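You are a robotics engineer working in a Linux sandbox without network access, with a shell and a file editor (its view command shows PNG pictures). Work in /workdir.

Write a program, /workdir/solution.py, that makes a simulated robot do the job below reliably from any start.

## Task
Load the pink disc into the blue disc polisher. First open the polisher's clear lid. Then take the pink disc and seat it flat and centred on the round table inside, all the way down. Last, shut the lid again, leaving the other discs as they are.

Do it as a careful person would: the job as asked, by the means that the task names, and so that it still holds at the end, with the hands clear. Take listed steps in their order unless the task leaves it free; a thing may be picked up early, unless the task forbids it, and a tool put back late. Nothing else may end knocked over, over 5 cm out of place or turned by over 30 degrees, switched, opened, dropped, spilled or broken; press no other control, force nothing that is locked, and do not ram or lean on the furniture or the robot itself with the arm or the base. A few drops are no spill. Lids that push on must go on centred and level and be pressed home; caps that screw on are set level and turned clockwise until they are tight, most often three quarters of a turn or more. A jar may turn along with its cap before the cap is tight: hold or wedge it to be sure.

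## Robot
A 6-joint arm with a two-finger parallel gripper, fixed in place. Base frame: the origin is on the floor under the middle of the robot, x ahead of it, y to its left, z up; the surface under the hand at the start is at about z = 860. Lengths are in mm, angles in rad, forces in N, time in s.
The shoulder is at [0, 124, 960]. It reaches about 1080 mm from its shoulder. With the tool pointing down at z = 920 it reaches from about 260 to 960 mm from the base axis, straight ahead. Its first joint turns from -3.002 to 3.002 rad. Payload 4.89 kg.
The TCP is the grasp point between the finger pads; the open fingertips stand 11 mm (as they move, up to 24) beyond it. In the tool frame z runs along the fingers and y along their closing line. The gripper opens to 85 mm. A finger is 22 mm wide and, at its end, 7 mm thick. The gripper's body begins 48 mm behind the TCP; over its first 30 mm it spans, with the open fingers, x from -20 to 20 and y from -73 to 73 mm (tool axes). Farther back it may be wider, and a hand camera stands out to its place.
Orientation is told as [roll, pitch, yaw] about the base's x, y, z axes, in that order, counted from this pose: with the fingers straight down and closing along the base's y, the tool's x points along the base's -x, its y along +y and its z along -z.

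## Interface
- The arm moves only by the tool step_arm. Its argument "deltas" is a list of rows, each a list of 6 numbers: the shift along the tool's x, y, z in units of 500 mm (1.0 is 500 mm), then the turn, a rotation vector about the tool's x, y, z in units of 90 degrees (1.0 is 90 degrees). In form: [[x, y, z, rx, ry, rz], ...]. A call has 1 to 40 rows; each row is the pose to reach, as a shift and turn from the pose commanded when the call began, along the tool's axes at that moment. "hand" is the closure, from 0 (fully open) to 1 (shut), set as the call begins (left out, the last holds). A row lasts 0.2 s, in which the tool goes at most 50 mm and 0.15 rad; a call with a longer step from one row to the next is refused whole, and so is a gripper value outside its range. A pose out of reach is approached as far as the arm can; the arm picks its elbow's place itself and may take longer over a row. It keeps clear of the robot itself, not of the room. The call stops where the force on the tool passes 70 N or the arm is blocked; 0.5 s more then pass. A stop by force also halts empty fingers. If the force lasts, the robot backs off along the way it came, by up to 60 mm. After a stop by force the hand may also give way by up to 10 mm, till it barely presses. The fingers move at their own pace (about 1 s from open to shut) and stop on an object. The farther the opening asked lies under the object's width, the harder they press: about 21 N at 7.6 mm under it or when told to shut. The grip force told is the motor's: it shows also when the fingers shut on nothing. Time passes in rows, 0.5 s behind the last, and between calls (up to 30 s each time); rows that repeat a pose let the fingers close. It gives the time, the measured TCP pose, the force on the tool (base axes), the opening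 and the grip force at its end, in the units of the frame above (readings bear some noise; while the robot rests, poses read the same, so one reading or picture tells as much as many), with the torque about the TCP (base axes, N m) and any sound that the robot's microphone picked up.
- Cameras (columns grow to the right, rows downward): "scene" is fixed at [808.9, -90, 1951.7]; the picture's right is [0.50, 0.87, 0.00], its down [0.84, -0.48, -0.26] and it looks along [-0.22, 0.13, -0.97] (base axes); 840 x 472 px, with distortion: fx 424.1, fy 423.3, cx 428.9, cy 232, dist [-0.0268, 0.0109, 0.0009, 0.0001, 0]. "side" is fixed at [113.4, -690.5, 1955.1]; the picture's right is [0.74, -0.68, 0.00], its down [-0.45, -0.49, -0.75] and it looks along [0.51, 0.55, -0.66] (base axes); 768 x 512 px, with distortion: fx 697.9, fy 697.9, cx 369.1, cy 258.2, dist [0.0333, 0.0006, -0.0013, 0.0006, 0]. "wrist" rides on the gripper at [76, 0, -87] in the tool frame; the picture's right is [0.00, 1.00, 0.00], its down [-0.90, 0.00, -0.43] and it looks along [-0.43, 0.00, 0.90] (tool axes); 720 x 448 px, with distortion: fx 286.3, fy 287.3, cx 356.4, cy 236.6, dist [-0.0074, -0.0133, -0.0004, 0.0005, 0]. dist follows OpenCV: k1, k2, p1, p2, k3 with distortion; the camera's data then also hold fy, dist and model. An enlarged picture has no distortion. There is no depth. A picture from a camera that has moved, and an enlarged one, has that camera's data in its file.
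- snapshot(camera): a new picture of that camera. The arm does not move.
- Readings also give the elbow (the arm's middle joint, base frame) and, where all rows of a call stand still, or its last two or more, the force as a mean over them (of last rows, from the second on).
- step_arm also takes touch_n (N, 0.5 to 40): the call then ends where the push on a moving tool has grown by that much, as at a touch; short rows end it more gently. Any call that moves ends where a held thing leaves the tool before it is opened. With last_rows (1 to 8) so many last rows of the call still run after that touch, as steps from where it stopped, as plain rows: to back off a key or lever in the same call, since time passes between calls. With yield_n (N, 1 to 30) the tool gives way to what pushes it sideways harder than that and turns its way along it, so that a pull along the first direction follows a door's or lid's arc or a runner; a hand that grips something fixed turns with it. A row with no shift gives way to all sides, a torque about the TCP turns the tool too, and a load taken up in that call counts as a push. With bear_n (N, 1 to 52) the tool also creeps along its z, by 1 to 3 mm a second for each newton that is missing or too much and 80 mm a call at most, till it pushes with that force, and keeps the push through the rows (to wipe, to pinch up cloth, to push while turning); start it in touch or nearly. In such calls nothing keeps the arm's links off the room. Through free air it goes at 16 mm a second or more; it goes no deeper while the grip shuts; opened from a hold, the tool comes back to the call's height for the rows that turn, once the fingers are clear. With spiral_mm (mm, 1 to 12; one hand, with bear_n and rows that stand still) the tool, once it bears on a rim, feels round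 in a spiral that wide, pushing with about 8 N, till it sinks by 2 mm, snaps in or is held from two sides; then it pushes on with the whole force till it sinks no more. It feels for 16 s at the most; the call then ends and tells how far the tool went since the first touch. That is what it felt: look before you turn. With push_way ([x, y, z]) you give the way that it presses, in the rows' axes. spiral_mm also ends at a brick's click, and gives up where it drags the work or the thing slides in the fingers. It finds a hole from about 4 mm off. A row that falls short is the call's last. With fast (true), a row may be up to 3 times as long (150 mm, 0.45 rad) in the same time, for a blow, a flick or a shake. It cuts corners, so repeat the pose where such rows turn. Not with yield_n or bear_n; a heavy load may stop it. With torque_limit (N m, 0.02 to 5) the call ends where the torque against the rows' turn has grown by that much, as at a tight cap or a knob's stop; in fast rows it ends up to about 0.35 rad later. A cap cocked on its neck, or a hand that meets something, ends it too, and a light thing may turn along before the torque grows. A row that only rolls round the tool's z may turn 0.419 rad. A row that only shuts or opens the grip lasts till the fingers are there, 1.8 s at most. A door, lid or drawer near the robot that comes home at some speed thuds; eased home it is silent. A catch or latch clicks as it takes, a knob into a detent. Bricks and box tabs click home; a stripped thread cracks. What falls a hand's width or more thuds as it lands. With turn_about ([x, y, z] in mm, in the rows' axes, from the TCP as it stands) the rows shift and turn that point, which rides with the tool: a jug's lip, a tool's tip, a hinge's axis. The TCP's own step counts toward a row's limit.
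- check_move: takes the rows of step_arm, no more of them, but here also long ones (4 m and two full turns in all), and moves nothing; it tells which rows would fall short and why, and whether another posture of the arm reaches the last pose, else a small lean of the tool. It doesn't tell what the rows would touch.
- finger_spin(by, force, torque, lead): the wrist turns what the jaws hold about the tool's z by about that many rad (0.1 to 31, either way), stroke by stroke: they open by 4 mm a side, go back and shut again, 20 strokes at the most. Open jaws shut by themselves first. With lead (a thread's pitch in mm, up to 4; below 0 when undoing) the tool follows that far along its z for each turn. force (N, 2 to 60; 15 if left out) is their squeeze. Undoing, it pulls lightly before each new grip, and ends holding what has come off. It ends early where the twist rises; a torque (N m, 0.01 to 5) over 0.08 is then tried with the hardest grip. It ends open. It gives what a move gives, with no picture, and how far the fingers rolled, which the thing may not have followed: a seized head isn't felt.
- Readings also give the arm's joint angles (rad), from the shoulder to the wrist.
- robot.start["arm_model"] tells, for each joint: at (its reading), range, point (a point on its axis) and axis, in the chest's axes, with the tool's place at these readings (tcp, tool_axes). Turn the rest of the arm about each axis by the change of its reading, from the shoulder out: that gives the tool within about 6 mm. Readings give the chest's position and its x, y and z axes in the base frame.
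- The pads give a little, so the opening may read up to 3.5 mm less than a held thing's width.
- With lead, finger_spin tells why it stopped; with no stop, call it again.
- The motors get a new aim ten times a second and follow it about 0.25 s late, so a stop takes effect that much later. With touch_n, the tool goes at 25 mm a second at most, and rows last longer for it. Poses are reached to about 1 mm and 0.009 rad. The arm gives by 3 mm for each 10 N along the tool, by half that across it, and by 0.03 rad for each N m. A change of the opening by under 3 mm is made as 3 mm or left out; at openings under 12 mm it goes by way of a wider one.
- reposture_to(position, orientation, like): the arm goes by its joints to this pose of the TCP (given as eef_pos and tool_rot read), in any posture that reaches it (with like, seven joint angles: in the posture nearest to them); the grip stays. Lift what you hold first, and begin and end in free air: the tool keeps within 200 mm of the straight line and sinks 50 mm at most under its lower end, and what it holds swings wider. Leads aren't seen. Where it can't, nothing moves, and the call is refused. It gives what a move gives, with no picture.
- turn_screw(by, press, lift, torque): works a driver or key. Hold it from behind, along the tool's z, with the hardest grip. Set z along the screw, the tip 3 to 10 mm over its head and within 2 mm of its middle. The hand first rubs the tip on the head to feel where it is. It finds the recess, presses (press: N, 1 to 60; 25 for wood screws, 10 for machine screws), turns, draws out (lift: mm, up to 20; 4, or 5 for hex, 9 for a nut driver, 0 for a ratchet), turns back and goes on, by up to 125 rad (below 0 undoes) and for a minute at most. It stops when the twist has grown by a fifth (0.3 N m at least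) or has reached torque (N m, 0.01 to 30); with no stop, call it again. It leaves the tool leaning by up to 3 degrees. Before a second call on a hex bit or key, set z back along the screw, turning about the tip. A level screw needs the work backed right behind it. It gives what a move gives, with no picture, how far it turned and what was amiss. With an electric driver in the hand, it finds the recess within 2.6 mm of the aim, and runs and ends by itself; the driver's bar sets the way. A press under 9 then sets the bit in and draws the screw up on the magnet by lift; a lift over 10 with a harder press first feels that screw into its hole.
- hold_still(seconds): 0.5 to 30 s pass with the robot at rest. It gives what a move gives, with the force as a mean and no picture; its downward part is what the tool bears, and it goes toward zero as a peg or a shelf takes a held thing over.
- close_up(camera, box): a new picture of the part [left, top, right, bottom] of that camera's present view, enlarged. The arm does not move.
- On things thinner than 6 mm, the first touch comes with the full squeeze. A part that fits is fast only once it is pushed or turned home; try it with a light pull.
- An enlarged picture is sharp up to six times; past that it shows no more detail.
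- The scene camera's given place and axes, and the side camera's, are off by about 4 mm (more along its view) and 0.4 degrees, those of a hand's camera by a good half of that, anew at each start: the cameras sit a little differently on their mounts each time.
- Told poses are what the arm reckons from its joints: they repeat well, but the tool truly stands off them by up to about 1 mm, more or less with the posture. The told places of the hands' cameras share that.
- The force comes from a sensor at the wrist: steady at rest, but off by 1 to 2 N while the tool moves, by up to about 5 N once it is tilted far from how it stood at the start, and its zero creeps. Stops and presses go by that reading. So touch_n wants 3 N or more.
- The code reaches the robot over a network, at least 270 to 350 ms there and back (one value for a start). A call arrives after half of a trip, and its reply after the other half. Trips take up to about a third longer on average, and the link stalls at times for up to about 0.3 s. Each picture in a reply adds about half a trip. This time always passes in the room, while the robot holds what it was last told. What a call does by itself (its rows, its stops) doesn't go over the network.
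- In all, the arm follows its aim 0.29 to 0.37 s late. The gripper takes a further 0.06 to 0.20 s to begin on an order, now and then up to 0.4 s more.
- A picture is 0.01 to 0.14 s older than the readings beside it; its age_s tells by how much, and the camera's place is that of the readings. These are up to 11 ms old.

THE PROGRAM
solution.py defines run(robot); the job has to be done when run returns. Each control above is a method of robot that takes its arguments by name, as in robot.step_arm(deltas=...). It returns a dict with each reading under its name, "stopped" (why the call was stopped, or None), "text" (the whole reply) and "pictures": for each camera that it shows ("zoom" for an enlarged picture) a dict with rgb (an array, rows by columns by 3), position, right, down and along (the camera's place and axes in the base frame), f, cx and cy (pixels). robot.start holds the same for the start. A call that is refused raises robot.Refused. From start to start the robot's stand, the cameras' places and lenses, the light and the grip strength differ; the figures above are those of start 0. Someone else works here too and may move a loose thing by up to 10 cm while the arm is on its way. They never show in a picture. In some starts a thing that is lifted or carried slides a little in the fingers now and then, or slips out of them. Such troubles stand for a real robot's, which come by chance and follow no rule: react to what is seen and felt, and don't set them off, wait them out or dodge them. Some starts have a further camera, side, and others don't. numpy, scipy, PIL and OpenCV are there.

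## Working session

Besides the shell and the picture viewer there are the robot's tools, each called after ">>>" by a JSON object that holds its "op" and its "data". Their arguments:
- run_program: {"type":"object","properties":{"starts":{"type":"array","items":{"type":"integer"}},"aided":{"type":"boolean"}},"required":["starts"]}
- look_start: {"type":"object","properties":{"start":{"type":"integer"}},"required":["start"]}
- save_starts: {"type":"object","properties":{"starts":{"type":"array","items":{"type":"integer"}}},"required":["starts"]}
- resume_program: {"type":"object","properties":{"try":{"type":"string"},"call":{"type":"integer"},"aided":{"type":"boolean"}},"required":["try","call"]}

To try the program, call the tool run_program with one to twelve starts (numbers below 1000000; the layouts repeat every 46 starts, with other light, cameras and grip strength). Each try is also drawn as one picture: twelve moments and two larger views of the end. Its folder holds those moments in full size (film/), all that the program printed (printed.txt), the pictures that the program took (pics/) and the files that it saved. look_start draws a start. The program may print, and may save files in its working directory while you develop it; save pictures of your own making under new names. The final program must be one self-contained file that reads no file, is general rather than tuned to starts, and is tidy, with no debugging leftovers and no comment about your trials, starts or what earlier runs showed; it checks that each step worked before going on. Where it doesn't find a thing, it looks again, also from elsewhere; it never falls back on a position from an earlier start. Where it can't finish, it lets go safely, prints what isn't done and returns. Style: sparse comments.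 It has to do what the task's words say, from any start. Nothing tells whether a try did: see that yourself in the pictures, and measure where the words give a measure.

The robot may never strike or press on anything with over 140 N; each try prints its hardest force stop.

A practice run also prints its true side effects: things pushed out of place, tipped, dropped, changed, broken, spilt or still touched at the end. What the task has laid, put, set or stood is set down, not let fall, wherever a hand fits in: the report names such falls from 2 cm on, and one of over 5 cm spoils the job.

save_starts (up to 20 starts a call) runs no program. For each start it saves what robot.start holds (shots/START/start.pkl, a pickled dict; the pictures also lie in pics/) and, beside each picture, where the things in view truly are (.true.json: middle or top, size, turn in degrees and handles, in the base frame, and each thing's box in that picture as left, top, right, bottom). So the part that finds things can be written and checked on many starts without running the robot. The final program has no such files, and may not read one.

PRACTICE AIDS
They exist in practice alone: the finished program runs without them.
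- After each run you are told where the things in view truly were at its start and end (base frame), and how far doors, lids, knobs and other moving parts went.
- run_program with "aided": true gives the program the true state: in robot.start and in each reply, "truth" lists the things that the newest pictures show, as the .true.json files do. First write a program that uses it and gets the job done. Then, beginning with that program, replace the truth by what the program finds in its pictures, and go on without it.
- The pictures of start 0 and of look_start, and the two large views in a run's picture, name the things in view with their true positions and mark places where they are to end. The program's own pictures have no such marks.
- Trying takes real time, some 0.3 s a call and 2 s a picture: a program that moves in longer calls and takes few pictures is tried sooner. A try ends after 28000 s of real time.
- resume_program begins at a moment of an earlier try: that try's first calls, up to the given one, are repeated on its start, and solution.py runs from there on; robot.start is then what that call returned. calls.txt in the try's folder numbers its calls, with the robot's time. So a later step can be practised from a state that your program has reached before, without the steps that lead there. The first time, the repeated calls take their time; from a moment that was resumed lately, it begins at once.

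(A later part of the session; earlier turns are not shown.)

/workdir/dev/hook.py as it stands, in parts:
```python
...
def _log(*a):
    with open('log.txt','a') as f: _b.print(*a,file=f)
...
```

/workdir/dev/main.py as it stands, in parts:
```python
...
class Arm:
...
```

>>> {"op": "run_program", "data": {"starts": [7130,7131,7132,7133,7134,7135,7136,7137,7138,7139,7140,7141]}}

```text
start 7130: the program ran to its end; ended at 166 s after 79 calls; force stops 0; side effects: none; picture: runs/061_start7130/film.png
truly, at the start (base frame, mm): disc polisher lid middle [747.0, 82.0, 940.0], turned to -0.0 degrees (shut 0.0, open 100.0); disc middle [833.0, -228.0, 926.0], turned -45.0 degrees; disc polisher well top [750.0, 85.0, 917.0], turned -45.0 degrees; disc middle [769.0, -292.0, 926.0], turned -45.0 degrees; disc polisher clean key middle [709.0, -27.0, 939.0], slid to -0.0 (shut 0.0, open 3.0)
truly, at the end (base frame, mm): disc polisher lid middle [747.0, 82.0, 940.0], turned to -0.0 degrees (shut 0.0, open 100.0); disc middle [749.0, 85.0, 918.0], turned -180.0 degrees; disc polisher well top [750.0, 85.0, 917.0], turned -45.0 degrees; disc polisher repair key middle [638.0, 44.0, 939.0], slid to -0.0 (shut 0.0, open 3.0); disc polisher clean key middle [709.0, -27.0, 939.0], slid to -0.0 (shut 0.0, open 3.0); disc copier verify key middle [506.0, 181.0, 1037.0], slid to -0.0 (shut 0.0, open 3.0); disc polisher middle [735.0, 71.0, 897.0], turned -45.0 degrees; disc polisher table middle [750.0, 85.0, 914.0], turned to 0.2 degrees (shut 0.0, open 360.0); disc copier copy key middle [450.0, 238.0, 1037.0], slid to -0.0 (shut 0.0, open 3.0); disc copier upper tray middle [516.0, 248.0, 968.0], slid to 0.0 (shut 0.0, open 150.0); disc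 middle [801.0, -260.0, 926.0], turned -45.0 degrees; disc middle [769.0, -292.0, 926.0], turned -45.0 degrees; disc copier middle [566.0, 297.0, 980.0], turned -45.0 degrees; disc copier lower tray middle [516.0, 248.0, 898.0], slid to 0.0 (shut 0.0, open 150.0); disc middle [864.0, -196.0, 926.0], turned -45.0 degrees; disc middle [896.0, -164.0, 926.0], turned -45.0 degrees
truly, parts that move: disc polisher lid turns from 0 (shut) to 100 (open) degrees: -0 at the start, -0 to 97.2 on the way, -0 at the end; disc polisher clean key slides from 0 (shut) to 3 (open) mm: -0 at the start, -0 to -0 on the way, -0 at the end; disc polisher repair key slides from 0 (shut) to 3 (open) mm: -0 at the start, -0 to -0 on the way, -0 at the end; disc copier verify key slides from 0 (shut) to 3 (open) mm: -0 at the start, -0 to -0 on the way, -0 at the end; disc copier upper tray slides from 0 (shut) to 150 (open) mm: 0 at the start, 0 to 0 on the way, 0 at the end; disc copier copy key slides from 0 (shut) to 3 (open) mm: -0 at the start, -0 to -0 on the way, -0 at the end; disc copier lower tray slides from 0 (shut) to 150 (open) mm: 0 at the start, 0 to 0 on the way, 0 at the end; disc polisher table turns from 0 (shut) to 360 (open) degrees: -0 at the start, -0.5 to 0.3 on the way, 0.2 at the end

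start 7131: the program ran to its end; ended at 143 s after 65 calls; force stops 0; side effects: none; picture: runs/061_start7131/film.png
truly, at the start (base frame, mm): disc polisher lid middle [782.0, 189.0, 940.0], turned to -0.0 degrees (shut 0.0, open 100.0); disc middle [868.0, -122.0, 926.0], turned -45.0 degrees; disc polisher well top [785.0, 191.0, 917.0], turned -45.0 degrees; disc copier verify key middle [542.0, 287.0, 1037.0], slid to -0.0 (shut 0.0, open 3.0); disc copier copy key middle [485.0, 344.0, 1037.0], slid to -0.0 (shut 0.0, open 3.0); disc copier upper tray middle [552.0, 354.0, 968.0], slid to 0.0 (shut 0.0, open 150.0); disc polisher repair key middle [673.0, 150.0, 939.0], slid to -0.0 (shut 0.0, open 3.0); disc copier middle [601.0, 403.0, 980.0], turned -45.0 degrees; disc polisher clean key middle [744.0, 79.0, 939.0], slid to -0.0 (shut 0.0, open 3.0); disc copier lower tray middle [552.0, 354.0, 898.0], slid to 0.0 (shut 0.0, open 150.0)
truly, at the end (base frame, mm): disc polisher lid middle [782.0, 189.0, 940.0], turned to -0.0 degrees (shut 0.0, open 100.0); disc middle [785.0, 190.0, 918.0], turned 179.0 degrees; disc polisher well top [785.0, 191.0, 917.0], turned -45.0 degrees; disc polisher repair key middle [673.0, 150.0, 939.0], slid to -0.0 (shut 0.0, open 3.0); disc polisher clean key middle [744.0, 79.0, 939.0], slid to -0.0 (shut 0.0, open 3.0); disc copier verify key middle [542.0, 287.0, 1037.0], slid to -0.0 (shut 0.0, open 3.0); disc polisher middle [771.0, 177.0, 897.0], turned -45.0 degrees; disc polisher table middle [785.0, 191.0, 914.0], turned to -0.4 degrees (shut 0.0, open 360.0); disc copier copy key middle [485.0, 344.0, 1037.0], slid to -0.0 (shut 0.0, open 3.0); disc copier upper tray middle [552.0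, 354.0, 968.0], slid to 0.0 (shut 0.0, open 150.0); disc middle [836.0, -154.0, 926.0], turned -45.0 degrees; disc middle [804.0, -186.0, 926.0], turned -45.0 degrees; disc copier middle [601.0, 403.0, 980.0], turned -45.0 degrees; disc copier lower tray middle [552.0, 354.0, 898.0], slid to 0.0 (shut 0.0, open 150.0); disc middle [900.0, -90.0, 926.0], turned -45.0 degrees; disc middle [931.0, -58.0, 926.0], turned -45.0 degrees
truly, parts that move: disc polisher lid turns from 0 (shut) to 100 (open) degrees: -0 at the start, -0 to 97.2 on the way, -0 at the end; disc copier verify key slides from 0 (shut) to 3 (open) mm: -0 at the start, -0 to -0 on the way, -0 at the end; disc copier copy key slides from 0 (shut) to 3 (open) mm: -0 at the start, -0 to -0 on the way, -0 at the end; disc copier upper tray slides from 0 (shut) to 150 (open) mm: 0 at the start, 0 to 0 on the way, 0 at the end; disc polisher repair key slides from 0 (shut) to 3 (open) mm: -0 at the start, -0 to -0 on the way, -0 at the end; disc polisher clean key slides from 0 (shut) to 3 (open) mm: -0 at the start, -0 to -0 on the way, -0 at the end; disc copier lower tray slides from 0 (shut) to 150 (open) mm: 0 at the start, 0 to 0 on the way, 0 at the end; disc polisher table turns from 0 (shut) to 360 (open) degrees: -0 at the start, -0.4 to -0 on the way, -0.4 at the end

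start 7132: the program ran to its end; ended at 140 s after 65 calls; force stops 0; side effects: none; picture: runs/061_start7132/film.png
truly, at the start (base frame, mm): disc polisher lid middle [782.0, 118.0, 940.0], turned to -0.0 degrees (shut 0.0, open 100.0); disc middle [868.0, -193.0, 926.0], turned -45.0 degrees; disc polisher well top [785.0, 120.0, 917.0], turned -45.0 degrees; disc copier copy key middle [485.0, 273.0, 1037.0], slid to -0.0 (shut 0.0, open 3.0); disc copier verify key middle [542.0, 216.0, 1037.0], slid to -0.0 (shut 0.0, open 3.0); disc copier upper tray middle [552.0, 283.0, 968.0], slid to 0.0 (shut 0.0, open 150.0); slide scanner scan key middle [306.0, 450.0, 974.0], slid to -0.0 (shut 0.0, open 3.0); slide scanner film switch middle [309.0, 383.0, 894.0], turned to -0.0 degrees (shut 0.0, open 40.0); disc copier middle [601.0, 332.0, 980.0], turned -45.0 degrees; slide scanner middle [346.0, 460.0, 915.0], turned -45.0 degrees; photo slide middle [165.0, 349.0, 891.0], turned -45.0 degrees; photo slide middle [188.0, 372.0, 891.0], turned -45.0 degrees; photo slide middle [143.0, 327.0, 891.0], turned -45.0 degrees; photo slide middle [211.0, 395.0, 891.0], turned -45.0 degrees; disc copier lower tray middle [552.0, 283.0, 898.0], slid to 0.0 (shut 0.0, open 150.0); slide holder middle [177.0, 361.0, 870.0], turned -45.0 degrees
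truly, at the end (base frame, mm): disc polisher lid middle [782.0, 118.0, 940.0], turned to -0.0 degrees (shut 0.0, open 100.0); disc middle [785.0, 120.0, 918.0], turned 179.0 degrees; disc polisher well top [785.0, 120.0, 917.0], turned -45.0 degrees; disc polisher repair key middle [673.0, 79.0, 939.0], slid to -0.0 (shut 0.0, open 3.0); disc polisher clean key middle [744.0, 9.0, 939.0], slid to -0.0 (shut 0.0, open 3.0); disc copier verify key middle [542.0, 216.0, 1037.0], slid to -0.0 (shut 0.0, open 3.0); disc polisher middle [771.0, 106.0, 897.0], turned -45.0 degrees; disc polisher table middle [785.0, 120.0, 914.0], turned to -0.2 degrees (shut 0.0, open 360.0); disc copier copy key middle [485.0, 273.0, 1037.0], slid to -0.0 (shut 0.0, open 3.0); disc copier upper tray middle [552.0, 283.0, 968.0], slid to 0.0 (shut 0.0, open 150.0); disc middle [836.0, -225.0, 926.0], turned -45.0 degrees; disc middle [804.0, -256.0, 926.0], turned -45.0 degrees; disc copier middle [601.0, 332.0, 980.0], turned -45.0 degrees; disc copier lower tray middle [552.0, 283.0, 898.0], slid to 0.0 (shut 0.0, open 150.0); disc middle [900.0, -161.0, 926.0], turned -45.0 degrees; disc middle [931.0, -129.0, 926.0], turned -45.0 degrees
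truly, parts that move: disc polisher lid turns from 0 (shut) to 100 (open) degrees: -0 at the start, -0 to 96.8 on the way, -0 at the end; disc copier copy key slides from 0 (shut) to 3 (open) mm: -0 at the start, -0 to -0 on the way, -0 at the end; disc copier verify key slides from 0 (shut) to 3 (open) mm: -0 at the start, -0 to -0 on the way, -0 at the end; disc copier upper tray slides from 0 (shut) to 150 (open) mm: 0 at the start, 0 to 0 on the way, 0 at the end; slide scanner scan key slides from 0 (shut) to 3 (open) mm: -0 at the start, -0 to -0 on the way, -0 at the end; slide scanner film switch turns from 0 (shut) to 40 (open) degrees: -0 at the start, -0 to -0 on the way, -0 at the end; disc copier lower tray slides from 0 (shut) to 150 (open) mm: 0 at the start, 0 to 0 on the way, 0 at the end; disc polisher repair key slides from 0 (shut) to 3 (open) mm: -0 at the start, -0 to -0 on the way, -0 at the end

start 7133: the program ran to its end; ended at 147 s after 65 calls; force stops 0; side effects: none; picture: runs/061_start7133/film.png
truly, at the start (base frame, mm): disc polisher lid middle [712.0, 118.0, 940.0], turned to -0.0 degrees (shut 0.0, open 100.0); disc middle [797.0, -193.0, 926.0], turned -45.0 degrees; disc polisher well top [714.0, 120.0, 917.0], turned -45.0 degrees; disc polisher repair key middle [602.0, 79.0, 939.0], slid to -0.0 (shut 0.0, open 3.0); disc polisher clean key middle [673.0, 9.0, 939.0], slid to -0.0 (shut 0.0, open 3.0); disc copier verify key middle [471.0, 216.0, 1037.0], slid to -0.0 (shut 0.0, open 3.0); disc polisher middle [700.0, 106.0, 897.0], turned -45.0 degrees; disc copier copy key middle [414.0, 273.0, 1037.0], slid to -0.0 (shut 0.0, open 3.0); disc copier upper tray middle [481.0, 283.0, 968.0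], slid to 0.0 (shut 0.0, open 150.0); disc middle [765.0, -225.0, 926.0], turned -45.0 degrees; disc middle [734.0, -256.0, 926.0], turned -45.0 degrees; disc middle [829.0, -161.0, 926.0], turned -45.0 degrees; disc copier middle [530.0, 332.0, 980.0], turned -45.0 degrees; disc middle [861.0, -129.0, 926.0], turned -45.0 degrees; disc copier lower tray middle [481.0, 283.0, 898.0], slid to 0.0 (shut 0.0, open 150.0); disc stand middle [799.0, -191.0, 880.0], turned -45.0 degrees
truly, at the end (base frame, mm): disc polisher lid middle [712.0, 118.0, 940.0], turned to -0.0 degrees (shut 0.0, open 100.0); disc middle [714.0, 120.0, 918.0], turned 180.0 degrees; disc polisher well top [714.0, 120.0, 917.0], turned -45.0 degrees; disc polisher repair key middle [602.0, 79.0, 939.0], slid to -0.0 (shut 0.0, open 3.0); disc polisher clean key middle [673.0, 9.0, 939.0], slid to -0.0 (shut 0.0, open 3.0); disc copier verify key middle [471.0, 216.0, 1037.0], slid to -0.0 (shut 0.0, open 3.0); disc polisher middle [700.0, 106.0, 897.0], turned -45.0 degrees; disc polisher table middle [714.0, 120.0, 914.0], turned to -0.5 degrees (shut 0.0, open 360.0); disc copier copy key middle [414.0, 273.0, 1037.0], slid to -0.0 (shut 0.0, open 3.0); disc copier upper tray middle [481.0, 283.0, 968.0], slid to 0.0 (shut 0.0, open 150.0); disc middle [765.0, -225.0, 926.0], turned -45.0 degrees; disc middle [733.0, -256.0, 926.0], turned -45.0 degrees; disc copier middle [530.0, 332.0, 980.0], turned -45.0 degrees; disc middle [829.0, -161.0, 926.0], turned -45.0 degrees; disc copier lower tray middle [481.0, 283.0, 898.0], slid to 0.0 (shut 0.0, open 150.0); disc middle [861.0, -129.0, 926.0], turned -45.0 degrees
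truly, parts that move: disc polisher lid turns from 0 (shut) to 100 (open) degrees: -0 at the start, -0 to 96.8 on the way, -0 at the end; disc polisher repair key slides from 0 (shut) to 3 (open) mm: -0 at the start, -0 to -0 on the way, -0 at the end; disc polisher clean key slides from 0 (shut) to 3 (open) mm: -0 at the start, -0 to -0 on the way, -0 at the end; disc copier verify key slides from 0 (shut) to 3 (open) mm: -0 at the start, -0 to -0 on the way, -0 at the end; disc copier copy key slides from 0 (shut) to 3 (open) mm: -0 at the start, -0 to -0 on the way, -0 at the end; disc copier upper tray slides from 0 (shut) to 150 (open) mm: 0 at the start, 0 to 0 on the way, 0 at the end; disc copier lower tray slides from 0 (shut) to 150 (open) mm: 0 at the start, 0 to 0 on the way, 0 at the end; disc polisher table turns from 0 (shut) to 360 (open) degrees: 0 at the start, -0.6 to 0 on the way, -0.5 at the end

start 7134: the program ran to its end; ended at 142 s after 65 calls; force stops 0; side effects: none; picture: runs/061_start7134/film.png
truly, at the start (base frame, mm): disc polisher lid middle [747.0, 153.0, 940.0], turned to -0.0 degrees (shut 0.0, open 100.0); disc middle [832.0, -157.0, 926.0], turned -45.0 degrees; disc polisher well top [750.0, 156.0, 917.0], turned -45.0 degrees; disc polisher clean key middle [709.0, 44.0, 939.0], slid to -0.0 (shut 0.0, open 3.0); disc polisher repair key middle [638.0, 115.0, 939.0], slid to -0.0 (shut 0.0, open 3.0); disc middle [769.0, -221.0, 926.0], turned -45.0 degrees; disc middle [801.0, -189.0, 926.0], turned -45.0 degrees; disc copier verify key middle [506.0, 252.0, 1037.0], slid to -0.0 (shut 0.0, open 3.0)
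truly, at the end (base frame, mm): disc polisher lid middle [747.0, 153.0, 940.0], turned to -0.0 degrees (shut 0.0, open 100.0); disc middle [749.0, 154.0, 918.0], turned -179.0 degrees; disc polisher well top [749.0, 156.0, 917.0], turned -45.0 degrees; disc polisher repair key middle [638.0, 115.0, 939.0], slid to -0.0 (shut 0.0, open 3.0); disc polisher clean key middle [709.0, 44.0, 939.0], slid to -0.0 (shut 0.0, open 3.0); disc copier verify key middle [506.0, 252.0, 1037.0], slid to -0.0 (shut 0.0, open 3.0); disc polisher middle [735.0, 142.0, 897.0], turned -45.0 degrees; disc polisher table middle [749.0, 156.0, 914.0], turned to -0.3 degrees (shut 0.0, open 360.0); disc copier copy key middle [450.0, 308.0, 1037.0], slid to -0.0 (shut 0.0, open 3.0); disc copier upper tray middle [516.0, 318.0, 968.0], slid to 0.0 (shut 0.0, open 150.0); disc middle [801.0, -189.0, 926.0], turned -45.0 degrees; disc middle [769.0, -221.0, 926.0], turned -45.0 degrees; disc copier middle [566.0, 368.0, 980.0], turned -45.0 degrees; disc copier lower tray middle [516.0, 318.0, 898.0], slid to 0.0 (shut 0.0, open 150.0); disc middle [864.0, -126.0, 926.0], turned -45.0 degrees; disc middle [896.0, -94.0, 926.0], turned -45.0 degrees
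truly, parts that move: disc polisher lid turns from 0 (shut) to 100 (open) degrees: -0 at the start, -0 to 97 on the way, -0 at the end; disc polisher clean key slides from 0 (shut) to 3 (open) mm: -0 at the start, -0 to -0 on the way, -0 at the end; disc polisher repair key slides from 0 (shut) to 3 (open) mm: -0 at the start, -0 to -0 on the way, -0 at the end; disc copier verify key slides from 0 (shut) to 3 (open) mm: -0 at the start, -0 to -0 on the way, -0 at the end; disc copier upper tray slides from 0 (shut) to 150 (open) mm: 0 at the start, 0 to 0 on the way, 0 at the end; disc copier copy key slides from 0 (shut) to 3 (open) mm: -0 at the start, -0 to -0 on the way, -0 at the end; disc copier lower tray slides from 0 (shut) to 150 (open) mm: 0 at the start, 0 to 0 on the way, 0 at the end; disc polisher table turns from 0 (shut) to 360 (open) degrees: -0 at the start, -0.3 to -0 on the way, -0.3 at the end

start 7135: the program ran to its end; ended at 142 s after 65 calls; force stops 0; side effects: none; picture: runs/061_start7135/film.png
truly, at the start (base frame, mm): disc polisher lid middle [747.0, 83.0, 940.0], turned to -0.0 degrees (shut 0.0, open 100.0); disc middle [833.0, -228.0, 926.0], turned -45.0 degrees; disc polisher well top [750.0, 85.0, 917.0], turned -45.0 degrees; disc copier verify key middle [506.0, 181.0, 1037.0], slid to -0.0 (shut 0.0, open 3.0); disc copier copy key middle [450.0, 238.0, 1037.0], slid to -0.0 (shut 0.0, open 3.0); disc copier upper tray middle [516.0, 248.0, 968.0], slid to 0.0 (shut 0.0, open 150.0); disc polisher repair key middle [638.0, 44.0, 939.0], slid to -0.0 (shut 0.0, open 3.0); disc copier middle [566.0, 297.0, 980.0], turned -45.0 degrees; disc polisher clean key middle [709.0, -27.0, 939.0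], slid to -0.0 (shut 0.0, open 3.0); disc copier lower tray middle [516.0, 248.0, 898.0], slid to 0.0 (shut 0.0, open 150.0); disc polisher middle [735.0, 71.0, 897.0], turned -45.0 degrees
truly, at the end (base frame, mm): disc polisher lid middle [747.0, 83.0, 940.0], turned to -0.0 degrees (shut 0.0, open 100.0); disc middle [748.0, 85.0, 918.0], turned -180.0 degrees; disc polisher well top [750.0, 85.0, 917.0], turned -45.0 degrees; disc polisher repair key middle [638.0, 44.0, 939.0], slid to -0.0 (shut 0.0, open 3.0); disc polisher clean key middle [709.0, -27.0, 939.0], slid to -0.0 (shut 0.0, open 3.0); disc copier verify key middle [506.0, 181.0, 1037.0], slid to -0.0 (shut 0.0, open 3.0); disc polisher middle [735.0, 71.0, 897.0], turned -45.0 degrees; disc polisher table middle [750.0, 85.0, 914.0], turned to -0.5 degrees (shut 0.0, open 360.0); disc copier copy key middle [450.0, 238.0, 1037.0], slid to -0.0 (shut 0.0, open 3.0); disc copier upper tray middle [516.0, 248.0, 968.0], slid to 0.0 (shut 0.0, open 150.0); disc middle [800.0, -260.0, 926.0], turned -45.0 degrees; disc middle [769.0, -292.0, 926.0], turned -45.0 degrees; disc middle [864.0, -196.0, 926.0], turned -45.0 degrees; disc copier middle [566.0, 297.0, 980.0], turned -45.0 degrees; disc copier lower tray middle [516.0, 248.0, 898.0], slid to 0.0 (shut 0.0, open 150.0); disc middle [896.0, -165.0, 926.0], turned -45.0 degrees
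truly, parts that move: disc polisher lid turns from 0 (shut) to 100 (open) degrees: -0 at the start, -0 to 96.7 on the way, -0 at the end; disc copier verify key slides from 0 (shut) to 3 (open) mm: -0 at the start, -0 to -0 on the way, -0 at the end; disc copier copy key slides from 0 (shut) to 3 (open) mm: -0 at the start, -0 to -0 on the way, -0 at the end; disc copier upper tray slides from 0 (shut) to 150 (open) mm: 0 at the start, 0 to 0 on the way, 0 at the end; disc polisher repair key slides from 0 (shut) to 3 (open) mm: -0 at the start, -0 to -0 on the way, -0 at the end; disc polisher clean key slides from 0 (shut) to 3 (open) mm: -0 at the start, -0 to -0 on the way, -0 at the end; disc copier lower tray slides from 0 (shut) to 150 (open) mm: 0 at the start, 0 to 0 on the way, 0 at the end; disc polisher table turns from 0 (shut) to 360 (open) degrees: -0 at the start, -0.6 to -0 on the way, -0.5 at the end

start 7136: the program ran to its end; ended at 142 s after 65 calls; force stops 0; side effects: none; picture: runs/061_start7136/film.png
truly, at the start (base frame, mm): disc polisher lid middle [782.0, 188.0, 940.0], turned to -0.0 degrees (shut 0.0, open 100.0); disc middle [868.0, -122.0, 926.0], turned -45.0 degrees; disc polisher well top [785.0, 191.0, 917.0], turned -45.0 degrees; disc copier verify key middle [542.0, 287.0, 1037.0], slid to -0.0 (shut 0.0, open 3.0); disc copier copy key middle [485.0, 344.0, 1037.0], slid to -0.0 (shut 0.0, open 3.0); disc copier upper tray middle [552.0, 354.0, 968.0], slid to 0.0 (shut 0.0, open 150.0); disc copier middle [601.0, 403.0, 980.0], turned -45.0 degrees; disc copier lower tray middle [552.0, 354.0, 898.0], slid to 0.0 (shut 0.0, open 150.0); disc polisher repair key middle [673.0, 150.0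, 939.0], slid to -0.0 (shut 0.0, open 3.0); slide scanner scan key middle [306.0, 521.0, 974.0], slid to -0.0 (shut 0.0, open 3.0); slide scanner film switch middle [309.0, 454.0, 894.0], turned to -0.0 degrees (shut 0.0, open 40.0); slide scanner middle [346.0, 530.0, 915.0], turned -45.0 degrees
truly, at the end (base frame, mm): disc polisher lid middle [782.0, 188.0, 940.0], turned to -0.0 degrees (shut 0.0, open 100.0); disc middle [784.0, 192.0, 918.0], turned -179.0 degrees; disc polisher well top [785.0, 191.0, 917.0], turned -45.0 degrees; disc polisher repair key middle [673.0, 150.0, 939.0], slid to -0.0 (shut 0.0, open 3.0); disc polisher clean key middle [744.0, 79.0, 939.0], slid to -0.0 (shut 0.0, open 3.0); disc copier verify key middle [542.0, 287.0, 1037.0], slid to -0.0 (shut 0.0, open 3.0); disc polisher middle [771.0, 177.0, 897.0], turned -45.0 degrees; disc polisher table middle [785.0, 191.0, 914.0], turned to -11.8 degrees (shut 0.0, open 360.0); disc copier copy key middle [485.0, 344.0, 1037.0], slid to -0.0 (shut 0.0, open 3.0); disc copier upper tray middle [552.0, 354.0, 968.0], slid to 0.0 (shut 0.0, open 150.0); disc middle [836.0, -154.0, 926.0], turned -45.0 degrees; disc middle [804.0, -186.0, 926.0], turned -45.0 degrees; disc copier middle [601.0, 403.0, 980.0], turned -45.0 degrees; disc middle [900.0, -90.0, 926.0], turned -45.0 degrees; disc copier lower tray middle [552.0, 354.0, 898.0], slid to 0.0 (shut 0.0, open 150.0); disc middle [931.0, -59.0, 926.0], turned -45.0 degrees
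truly, parts that move: disc polisher lid turns from 0 (shut) to 100 (open) degrees: -0 at the start, -0 to 97.7 on the way, -0 at the end; disc copier verify key slides from 0 (shut) to 3 (open) mm: -0 at the start, -0 to -0 on the way, -0 at the end; disc copier copy key slides from 0 (shut) to 3 (open) mm: -0 at the start, -0 to -0 on the way, -0 at the end; disc copier upper tray slides from 0 (shut) to 150 (open) mm: 0 at the start, 0 to 0 on the way, 0 at the end; disc copier lower tray slides from 0 (shut) to 150 (open) mm: 0 at the start, 0 to 0 on the way, 0 at the end; disc polisher repair key slides from 0 (shut) to 3 (open) mm: -0 at the start, -0 to -0 on the way, -0 at the end; slide scanner scan key slides from 0 (shut) to 3 (open) mm: -0 at the start, -0 to -0 on the way, -0 at the end; slide scanner film switch turns from 0 (shut) to 40 (open) degrees: -0 at the start, -0 to -0 on the way, -0 at the end

start 7137: the program ran to its end; ended at 146 s after 65 calls; force stops 0; side effects: none; picture: runs/061_start7137/film.png
truly, at the start (base frame, mm): disc polisher lid middle [782.0, 118.0, 940.0], turned to -0.0 degrees (shut 0.0, open 100.0); disc middle [868.0, -193.0, 926.0], turned -45.0 degrees; disc polisher well top [785.0, 120.0, 917.0], turned -45.0 degrees; disc copier verify key middle [542.0, 216.0, 1037.0], slid to -0.0 (shut 0.0, open 3.0); disc polisher repair key middle [673.0, 79.0, 939.0], slid to -0.0 (shut 0.0, open 3.0); disc polisher clean key middle [744.0, 8.0, 939.0], slid to -0.0 (shut 0.0, open 3.0)
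truly, at the end (base frame, mm): disc polisher lid middle [782.0, 118.0, 940.0], turned to -0.0 degrees (shut 0.0, open 100.0); disc middle [785.0, 120.0, 918.0], turned 180.0 degrees; disc polisher well top [785.0, 120.0, 917.0], turned -45.0 degrees; disc polisher repair key middle [673.0, 79.0, 939.0], slid to -0.0 (shut 0.0, open 3.0); disc polisher clean key middle [744.0, 8.0, 939.0], slid to -0.0 (shut 0.0, open 3.0); disc polisher middle [771.0, 106.0, 897.0], turned -45.0 degrees; disc polisher table middle [785.0, 120.0, 914.0], turned to -0.1 degrees (shut 0.0, open 360.0); disc middle [836.0, -225.0, 926.0], turned -45.0 degrees; disc middle [804.0, -257.0, 926.0], turned -45.0 degrees; disc copier middle [601.0, 332.0, 980.0], turned -45.0 degrees; disc middle [900.0, -161.0, 926.0], turned -45.0 degrees; disc middle [931.0, -129.0, 926.0], turned -45.0 degrees; disc stand middle [870.0, -191.0, 880.0], turned -45.0 degrees
truly, parts that move: disc polisher lid turns from 0 (shut) to 100 (open) degrees: -0 at the start, -0 to 97.4 on the way, -0 at the end; disc copier verify key slides from 0 (shut) to 3 (open) mm: -0 at the start, -0 to -0 on the way, -0 at the end; disc polisher repair key slides from 0 (shut) to 3 (open) mm: -0 at the start, -0 to -0 on the way, -0 at the end; disc polisher clean key slides from 0 (shut) to 3 (open) mm: -0 at the start, -0 to -0 on the way, -0 at the end; disc copier upper tray slides from 0 (shut) to 150 (open) mm: 0 at the start, 0 to 0 on the way, 0 at the end; disc copier copy key slides from 0 (shut) to 3 (open) mm: -0 at the start, -0 to -0 on the way, -0 at the end; disc copier lower tray slides from 0 (shut) to 150 (open) mm: 0 at the start, 0 to 0 on the way, 0 at the end; transfer bench third top drawer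 slides from 0 (shut) to 400 (open) mm: 0 at the start, 0 to 0 on the way, 0 at the end

start 7138: the program ran to its end; ended at 138 s after 65 calls; force stops 0; side effects: none; picture: runs/061_start7138/film.png
truly, at the start (base frame, mm): disc polisher lid middle [712.0, 118.0, 940.0], turned to -0.0 degrees (shut 0.0, open 100.0); disc middle [797.0, -193.0, 926.0], turned -45.0 degrees; disc polisher well top [714.0, 120.0, 917.0], turned -45.0 degrees; disc copier copy key middle [414.0, 273.0, 1037.0], slid to -0.0 (shut 0.0, open 3.0); disc copier verify key middle [471.0, 216.0, 1037.0], slid to -0.0 (shut 0.0, open 3.0); slide scanner scan key middle [236.0, 450.0, 974.0], slid to -0.0 (shut 0.0, open 3.0); disc copier upper tray middle [481.0, 283.0, 968.0], slid to 0.0 (shut 0.0, open 150.0); disc copier middle [530.0, 332.0, 980.0], turned -45.0 degrees; slide scanner film switch middle [239.0, 383.0, 894.0], turned to -0.0 degrees (shut 0.0, open 40.0); slide scanner middle [276.0, 460.0, 915.0], turned -45.0 degrees; disc copier lower tray middle [481.0, 283.0, 898.0], slid to 0.0 (shut 0.0, open 150.0); photo slide middle [140.0, 395.0, 891.0], turned -45.0 degrees; reel recorder take-up reel middle [115.0, 643.0, 1130.0], turned to 0.0 degrees (shut 0.0, open 360.0); photo slide middle [117.0, 372.0, 891.0], turned -45.0 degrees; photo slide middle [95.0, 349.0, 891.0], turned -45.0 degrees
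truly, at the end (base frame, mm): disc polisher lid middle [712.0, 118.0, 940.0], turned to -0.0 degrees (shut 0.0, open 100.0); disc middle [713.0, 121.0, 918.0], turned 180.0 degrees; disc polisher well top [714.0, 120.0, 917.0], turned -45.0 degrees; disc polisher repair key middle [603.0, 79.0, 939.0], slid to -0.0 (shut 0.0, open 3.0); disc polisher clean key middle [673.0, 9.0, 939.0], slid to -0.0 (shut 0.0, open 3.0); disc copier verify key middle [471.0, 216.0, 1037.0], slid to -0.0 (shut 0.0, open 3.0); disc polisher middle [700.0, 106.0, 897.0], turned -45.0 degrees; disc polisher table middle [714.0, 120.0, 914.0], turned to -0.3 degrees (shut 0.0, open 360.0); disc copier copy key middle [414.0, 273.0, 1037.0], slid to -0.0 (shut 0.0, open 3.0); disc copier upper tray middle [481.0, 283.0, 968.0], slid to 0.0 (shut 0.0, open 150.0); disc middle [765.0, -225.0, 926.0], turned -45.0 degrees; disc middle [734.0, -256.0, 926.0], turned -45.0 degrees; disc copier middle [530.0, 332.0, 980.0], turned -45.0 degrees; disc copier lower tray middle [481.0, 283.0, 898.0], slid to 0.0 (shut 0.0, open 150.0); disc middle [829.0, -161.0, 926.0], turned -45.0 degrees; disc middle [861.0, -129.0, 926.0], turned -45.0 degrees
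truly, parts that move: disc polisher lid turns from 0 (shut) to 100 (open) degrees: -0 at the start, -0 to 97.4 on the way, -0 at the end; disc copier copy key slides from 0 (shut) to 3 (open) mm: -0 at the start, -0 to -0 on the way, -0 at the end; disc copier verify key slides from 0 (shut) to 3 (open) mm: -0 at the start, -0 to -0 on the way, -0 at the end; slide scanner scan key slides from 0 (shut) to 3 (open) mm: -0 at the start, -0 to -0 on the way, -0 at the end; disc copier upper tray slides from 0 (shut) to 150 (open) mm: 0 at the start, 0 to 0 on the way, 0 at the end; slide scanner film switch turns from 0 (shut) to 40 (open) degrees: -0 at the start, -0 to -0 on the way, -0 at the end; disc copier lower tray slides from 0 (shut) to 150 (open) mm: 0 at the start, 0 to 0 on the way, 0 at the end; reel recorder take-up reel turns from 0 (shut) to 360 (open) degrees: 0 at the start, 0 to 0 on the way, 0 at the end

start 7139: the program ran to its end; ended at 144 s after 65 calls; force stops 0; side effects: none; picture: runs/061_start7139/film.png
truly, at the start (base frame, mm): disc polisher lid middle [747.0, 153.0, 940.0], turned to -0.0 degrees (shut 0.0, open 100.0); disc middle [832.0, -157.0, 926.0], turned -45.0 degrees; disc polisher well top [750.0, 156.0, 917.0], turned -45.0 degrees
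truly, at the end (base frame, mm): disc polisher lid middle [747.0, 153.0, 940.0], turned to -0.0 degrees (shut 0.0, open 100.0); disc middle [750.0, 155.0, 918.0], turned 180.0 degrees; disc polisher well top [749.0, 156.0, 917.0], turned -45.0 degrees; disc polisher repair key middle [638.0, 115.0, 939.0], slid to -0.0 (shut 0.0, open 3.0); disc polisher clean key middle [708.0, 44.0, 939.0], slid to -0.0 (shut 0.0, open 3.0); disc copier verify key middle [506.0, 252.0, 1037.0], slid to -0.0 (shut 0.0, open 3.0); disc polisher middle [735.0, 142.0, 897.0], turned -45.0 degrees; disc polisher table middle [749.0, 156.0, 914.0], turned to -0.3 degrees (shut 0.0, open 360.0); disc copier copy key middle [450.0, 308.0, 1037.0], slid to -0.0 (shut 0.0, open 3.0); disc copier upper tray middle [516.0, 318.0, 968.0], slid to 0.0 (shut 0.0, open 150.0); disc middle [801.0, -189.0, 926.0], turned -45.0 degrees; disc middle [769.0, -221.0, 926.0], turned -45.0 degrees; disc copier middle [566.0, 368.0, 980.0], turned -45.0 degrees; disc copier lower tray middle [516.0, 318.0, 898.0], slid to 0.0 (shut 0.0, open 150.0); disc middle [864.0, -126.0, 926.0], turned -45.0 degrees; disc middle [896.0, -94.0, 926.0], turned -45.0 degrees
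truly, parts that move: disc polisher lid turns from 0 (shut) to 100 (open) degrees: -0 at the start, -0 to 96.9 on the way, -0 at the end; disc polisher repair key slides from 0 (shut) to 3 (open) mm: -0 at the start, -0 to -0 on the way, -0 at the end; disc copier verify key slides from 0 (shut) to 3 (open) mm: -0 at the start, -0 to -0 on the way, -0 at the end; disc polisher clean key slides from 0 (shut) to 3 (open) mm: -0 at the start, -0 to -0 on the way, -0 at the end; disc copier upper tray slides from 0 (shut) to 150 (open) mm: 0 at the start, 0 to 0 on the way, 0 at the end; disc copier copy key slides from 0 (shut) to 3 (open) mm: -0 at the start, -0 to -0 on the way, -0 at the end; disc copier lower tray slides from 0 (shut) to 150 (open) mm: 0 at the start, 0 to 0 on the way, 0 at the end; disc polisher table turns from 0 (shut) to 360 (open) degrees: -0 at the start, -0.3 to -0 on the way, -0.3 at the end

start 7140: the program ran to its end; ended at 167 s after 75 calls; force stops 0; side effects: none; picture: runs/061_start7140/film.png
truly, at the start (base frame, mm): disc polisher lid middle [747.0, 82.0, 940.0], turned to -0.0 degrees (shut 0.0, open 100.0); disc middle [833.0, -228.0, 926.0], turned -45.0 degrees; disc polisher well top [750.0, 85.0, 917.0], turned -45.0 degrees; disc copier copy key middle [450.0, 238.0, 1037.0], slid to -0.0 (shut 0.0, open 3.0); disc copier verify key middle [506.0, 181.0, 1037.0], slid to -0.0 (shut 0.0, open 3.0); slide scanner scan key middle [271.0, 415.0, 974.0], slid to -0.0 (shut 0.0, open 3.0); disc copier upper tray middle [516.0, 248.0, 968.0], slid to 0.0 (shut 0.0, open 150.0); disc copier middle [566.0, 297.0, 980.0], turned -45.0 degrees; reel recorder take-up reel middle [151.0, 608.0,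 1130.0], turned to 0.0 degrees (shut 0.0, open 360.0); slide scanner middle [311.0, 424.0, 915.0], turned -45.0 degrees; slide scanner film switch middle [274.0, 348.0, 894.0], turned to -0.0 degrees (shut 0.0, open 40.0); disc copier lower tray middle [516.0, 248.0, 898.0], slid to 0.0 (shut 0.0, open 150.0); photo slide middle [175.0, 359.0, 891.0], turned -45.0 degrees; photo slide middle [153.0, 337.0, 891.0], turned -45.0 degrees; photo slide middle [130.0, 314.0, 891.0], turned -45.0 degrees
truly, at the end (base frame, mm): disc polisher lid middle [747.0, 82.0, 940.0], turned to -0.0 degrees (shut 0.0, open 100.0); disc middle [749.0, 84.0, 918.0], turned -179.0 degrees; disc polisher well top [750.0, 85.0, 917.0], turned -45.0 degrees; disc polisher repair key middle [638.0, 44.0, 939.0], slid to -0.0 (shut 0.0, open 3.0); disc polisher clean key middle [709.0, -27.0, 939.0], slid to -0.0 (shut 0.0, open 3.0); disc copier verify key middle [506.0, 181.0, 1037.0], slid to -0.0 (shut 0.0, open 3.0); disc polisher middle [735.0, 71.0, 897.0], turned -45.0 degrees; disc polisher table middle [750.0, 85.0, 914.0], turned to -0.3 degrees (shut 0.0, open 360.0); disc copier copy key middle [450.0, 238.0, 1037.0], slid to -0.0 (shut 0.0, open 3.0); disc copier upper tray middle [516.0, 248.0, 968.0], slid to 0.0 (shut 0.0, open 150.0); disc middle [800.0, -260.0, 926.0], turned -45.0 degrees; disc middle [769.0, -292.0, 926.0], turned -45.0 degrees; disc middle [864.0, -197.0, 926.0], turned -45.0 degrees; disc copier middle [566.0, 297.0, 980.0], turned -45.0 degrees; disc copier lower tray middle [516.0, 248.0, 898.0], slid to 0.0 (shut 0.0, open 150.0); disc middle [896.0, -165.0, 926.0], turned -45.0 degrees
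truly, parts that move: disc polisher lid turns from 0 (shut) to 100 (open) degrees: -0 at the start, -0 to 96.7 on the way, -0 at the end; disc copier copy key slides from 0 (shut) to 3 (open) mm: -0 at the start, -0 to -0 on the way, -0 at the end; disc copier verify key slides from 0 (shut) to 3 (open) mm: -0 at the start, -0 to -0 on the way, -0 at the end; slide scanner scan key slides from 0 (shut) to 3 (open) mm: -0 at the start, -0 to -0 on the way, -0 at the end; disc copier upper tray slides from 0 (shut) to 150 (open) mm: 0 at the start, 0 to 0 on the way, 0 at the end; reel recorder take-up reel turns from 0 (shut) to 360 (open) degrees: 0 at the start, 0 to 0 on the way, 0 at the end; slide scanner film switch turns from 0 (shut) to 40 (open) degrees: -0 at the start, -0 to -0 on the way, -0 at the end; disc copier lower tray slides from 0 (shut) to 150 (open) mm: 0 at the start, 0 to 0 on the way, 0 at the end

start 7141: the program ran to its end; ended at 165 s after 77 calls; force stops 0; side effects: none; picture: runs/061_start7141/film.png
truly, at the start (base frame, mm): disc polisher lid middle [782.0, 189.0, 940.0], turned to -0.0 degrees (shut 0.0, open 100.0); disc middle [868.0, -122.0, 926.0], turned -45.0 degrees; disc polisher well top [785.0, 191.0, 917.0], turned -45.0 degrees
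truly, at the end (base frame, mm): disc polisher lid middle [782.0, 189.0, 940.0], turned to 0.0 degrees (shut 0.0, open 100.0); disc middle [785.0, 191.0, 918.0], turned 180.0 degrees; disc polisher well top [785.0, 191.0, 917.0], turned -45.0 degrees; disc polisher repair key middle [673.0, 150.0, 939.0], slid to -0.0 (shut 0.0, open 3.0); disc polisher clean key middle [744.0, 79.0, 939.0], slid to -0.0 (shut 0.0, open 3.0); disc copier verify key middle [542.0, 287.0, 1037.0], slid to -0.0 (shut 0.0, open 3.0); disc polisher middle [771.0, 177.0, 897.0], turned -45.0 degrees; disc polisher table middle [785.0, 191.0, 914.0], turned to -0.9 degrees (shut 0.0, open 360.0); disc copier copy key middle [485.0, 344.0, 1037.0], slid to -0.0 (shut 0.0, open 3.0); disc copier upper tray middle [552.0, 354.0, 968.0], slid to 0.0 (shut 0.0, open 150.0); disc middle [836.0, -154.0, 926.0], turned -45.0 degrees; disc middle [804.0, -186.0, 926.0], turned -45.0 degrees; disc copier middle [601.0, 403.0, 980.0], turned -45.0 degrees; disc copier lower tray middle [552.0, 354.0, 898.0], slid to 0.0 (shut 0.0, open 150.0); disc middle [900.0, -90.0, 926.0], turned -45.0 degrees; disc middle [931.0, -58.0, 926.0], turned -45.0 degrees
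truly, parts that move: disc polisher lid turns from 0 (shut) to 100 (open) degrees: -0 at the start, -0 to 97 on the way, 0 at the end; disc polisher repair key slides from 0 (shut) to 3 (open) mm: -0 at the start, -0 to -0 on the way, -0 at the end; disc copier verify key slides from 0 (shut) to 3 (open) mm: -0 at the start, -0 to -0 on the way, -0 at the end; disc polisher clean key slides from 0 (shut) to 3 (open) mm: -0 at the start, -0 to -0 on the way, -0 at the end; disc copier upper tray slides from 0 (shut) to 150 (open) mm: 0 at the start, 0 to 0 on the way, 0 at the end; disc copier copy key slides from 0 (shut) to 3 (open) mm: -0 at the start, -0 to -0 on the way, -0 at the end; disc copier lower tray slides from 0 (shut) to 150 (open) mm: 0 at the start, 0 to 0 on the way, 0 at the end; disc polisher table turns from 0 (shut) to 360 (open) degrees: -0 at the start, -0.9 to -0 on the way, -0.9 at the end
```

```bash
cd /workdir/runs; for d in 061_*; do printf "%s " $d; awk '{c=$4; printf "%s",(c=="step_arm")?"m":(c=="snapshot")?"S":(c=="check_move")?"c":"Z"}' $d/calls.txt; echo " | $(cat $d/printed.txt)"; done; sed -n 38,56p 061_start7136/calls.txt | cut -c1-200
```

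```text
061_start7130 cmmScmmSmmmmmmmmmmSmmmSmcmScmScmSmmmmmmSmmmmmmmmmmmSZmmmmmmmmmmmmSZmSmmmmmmmmmm | 
061_start7131 cmmScmmSmmmmmmmmmmSmmmSmcmScmScmSmmmmmmSmmmmmmmmmmmSZmSmmmmmmmmmm | 
061_start7132 cmmScmmSmmmmmmmmmmSmmmSmcmScmScmSmmmmmmSmmmmmmmmmmmSZmSmmmmmmmmmm | 
061_start7133 cmmScmmSmmmmmmmmmmSmmmSmcmScmScmSmmmmmmSmmmmmmmmmmmSZmSmmmmmmmmmm | 
061_start7134 cmmScmmSmmmmmmmmmmSmmmSmcmScmScmSmmmmmmSmmmmmmmmmmmSZmSmmmmmmmmmm | 
061_start7135 cmmScmmSmmmmmmmmmmSmmmSmcmScmScmSmmmmmmSmmmmmmmmmmmSZmSmmmmmmmmmm | 
061_start7136 cmmScmmSmmmmmmmmmmSmmmSmcmScmScmSmmmmmmSmmmmmmmmmmmSZmSmmmmmmmmmm | 
061_start7137 cmmScmmSmmmmmmmmmmSmmmSmcmScmScmSmmmmmmSmmmmmmmmmmmSZmSmmmmmmmmmm | 
061_start7138 cmmScmmSmmmmmmmmmmSmmmSmcmScmScmSmmmmmmSmmmmmmmmmmmSZmSmmmmmmmmmm | 
061_start7139 cmmScmmSmmmmmmmmmmSmmmSmcmScmScmSmmmmmmSmmmmmmmmmmmSZmSmmmmmmmmmm | 
061_start7140 cmmScmmSmmmmmmmmmmSmmmSmcmScmScmSmmmmmmSmmmmmmmmmmmSZmmmmmmmmSZmSmmmmmmmmmm | 
061_start7141 cmmScmmSmmmmmmmmmmSmmmSmcmScmScmSmmmmmmSmmmmmmmmmmmSZmmmmmmmmmmSZmSmmmmmmmmmm | 
38 77.0 s step_arm
39 82.0 s step_arm
40 82.3 s snapshot
41 84.1 s step_arm
42 90.0 s step_arm
43 91.5 s step_arm
44 94.8 s step_arm
45 96.7 s step_arm
46 98.8 s step_arm
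47 100.4 s step_arm
48 105.2 s step_arm
49 107.2 s step_arm
50 109.0 s step_arm
51 110.5 s step_arm
52 110.9 s snapshot
53 111.4 s close_up
54 112.8 s step_arm
55 113.2 s snapshot
56 116.7 s step_arm
```

View /workdir/runs/061_start7136/film.png

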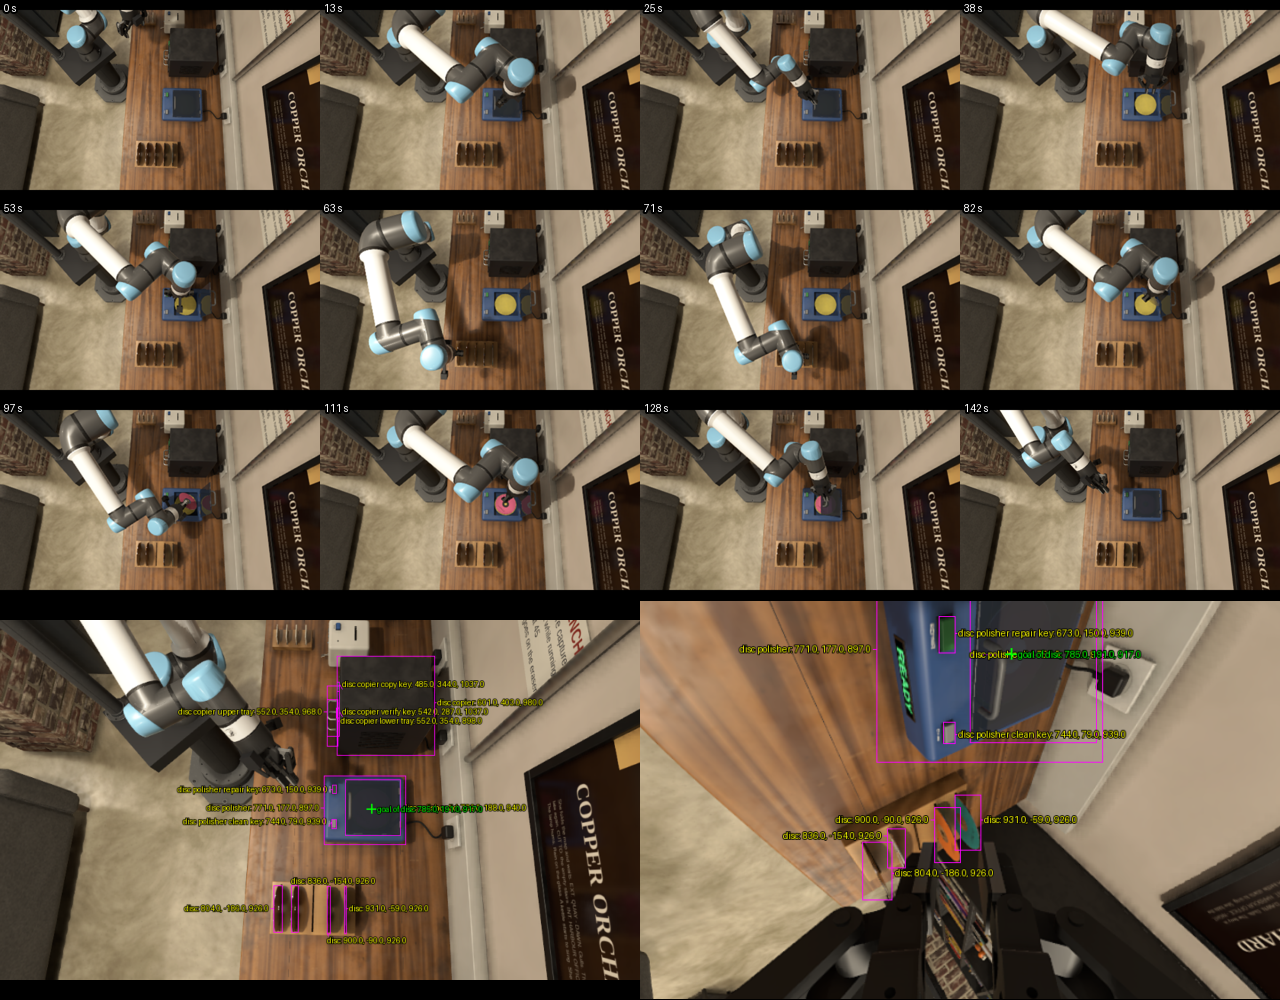

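```bash
cd /workdir/dev; cat > exp_turn.py <<'EOF'

# ---- log the table's turn during laying
_att=Arm.attempt
def attempt(self,*a,**k):
    r=_att(self,*a,**k)
    if any(f.function=='lay_disc' for f in _i.stack()):
        rep=self.robot.r.snapshot(camera='scene')
        rep2=self.robot.r.snapshot(camera='wrist')
        tr=(rep.get('truth') or [])+(rep2.get('truth') or [])
        _log('      table',[t.get('now') for t in tr if t['name']=='disc polisher table'],[(t['centre'],t.get('tilt')) for t in tr if t['name']=='disc' and t['centre'][1]>100][:1])
    return r
Arm.attempt=attempt
EOF
cat main.py hook.py exp_turn.py > ../solution.py
```

```text
(no output)
```

>>> {"op": "run_program", "data": {"starts": [7136], "aided": true}}

```text
start 7136: the program ran to its end; ended at 154 s after 87 calls; force stops 0; side effects: none; picture: runs/062_start7136/film.png
truly, at the start (base frame, mm): disc polisher lid middle [782.0, 188.0, 940.0], turned to -0.0 degrees (shut 0.0, open 100.0); disc middle [868.0, -122.0, 926.0], turned -45.0 degrees; disc polisher well top [785.0, 191.0, 917.0], turned -45.0 degrees; disc copier verify key middle [542.0, 287.0, 1037.0], slid to -0.0 (shut 0.0, open 3.0); disc copier copy key middle [485.0, 344.0, 1037.0], slid to -0.0 (shut 0.0, open 3.0); disc copier upper tray middle [552.0, 354.0, 968.0], slid to 0.0 (shut 0.0, open 150.0); disc copier middle [601.0, 403.0, 980.0], turned -45.0 degrees; disc copier lower tray middle [552.0, 354.0, 898.0], slid to 0.0 (shut 0.0, open 150.0); disc polisher repair key middle [673.0, 150.0, 939.0], slid to -0.0 (shut 0.0, open 3.0); slide scanner scan key middle [306.0, 521.0, 974.0], slid to -0.0 (shut 0.0, open 3.0); slide scanner film switch middle [309.0, 454.0,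 894.0], turned to -0.0 degrees (shut 0.0, open 40.0); slide scanner middle [346.0, 530.0, 915.0], turned -45.0 degrees
truly, at the end (base frame, mm): disc polisher lid middle [782.0, 188.0, 940.0], turned to -0.0 degrees (shut 0.0, open 100.0); disc middle [784.0, 192.0, 918.0], turned -179.0 degrees; disc polisher well top [785.0, 191.0, 917.0], turned -45.0 degrees; disc polisher repair key middle [673.0, 150.0, 939.0], slid to -0.0 (shut 0.0, open 3.0); disc polisher clean key middle [744.0, 79.0, 939.0], slid to -0.0 (shut 0.0, open 3.0); disc copier verify key middle [542.0, 287.0, 1037.0], slid to -0.0 (shut 0.0, open 3.0); disc polisher middle [771.0, 177.0, 897.0], turned -45.0 degrees; disc polisher table middle [785.0, 191.0, 914.0], turned to -0.3 degrees (shut 0.0, open 360.0); disc copier copy key middle [485.0, 344.0, 1037.0], slid to -0.0 (shut 0.0, open 3.0); disc copier upper tray middle [552.0, 354.0, 968.0], slid to 0.0 (shut 0.0, open 150.0); disc middle [836.0, -154.0, 926.0], turned -45.0 degrees; disc middle [804.0, -186.0, 926.0], turned -45.0 degrees; disc copier middle [601.0, 403.0, 980.0], turned -45.0 degrees; disc copier lower tray middle [552.0, 354.0, 898.0], slid to 0.0 (shut 0.0, open 150.0); disc middle [900.0, -90.0, 926.0], turned -45.0 degrees; disc middle [931.0, -59.0, 926.0], turned -45.0 degrees
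truly, parts that move: disc polisher lid turns from 0 (shut) to 100 (open) degrees: -0 at the start, -0 to 97.6 on the way, -0 at the end; disc copier verify key slides from 0 (shut) to 3 (open) mm: -0 at the start, -0 to -0 on the way, -0 at the end; disc copier copy key slides from 0 (shut) to 3 (open) mm: -0 at the start, -0 to -0 on the way, -0 at the end; disc copier upper tray slides from 0 (shut) to 150 (open) mm: 0 at the start, 0 to 0 on the way, 0 at the end; disc copier lower tray slides from 0 (shut) to 150 (open) mm: 0 at the start, 0 to 0 on the way, 0 at the end; disc polisher repair key slides from 0 (shut) to 3 (open) mm: -0 at the start, -0 to -0 on the way, -0 at the end; slide scanner scan key slides from 0 (shut) to 3 (open) mm: -0 at the start, -0 to -0 on the way, -0 at the end; slide scanner film switch turns from 0 (shut) to 40 (open) degrees: -0 at the start, -0 to -0 on the way, -0 at the end
```

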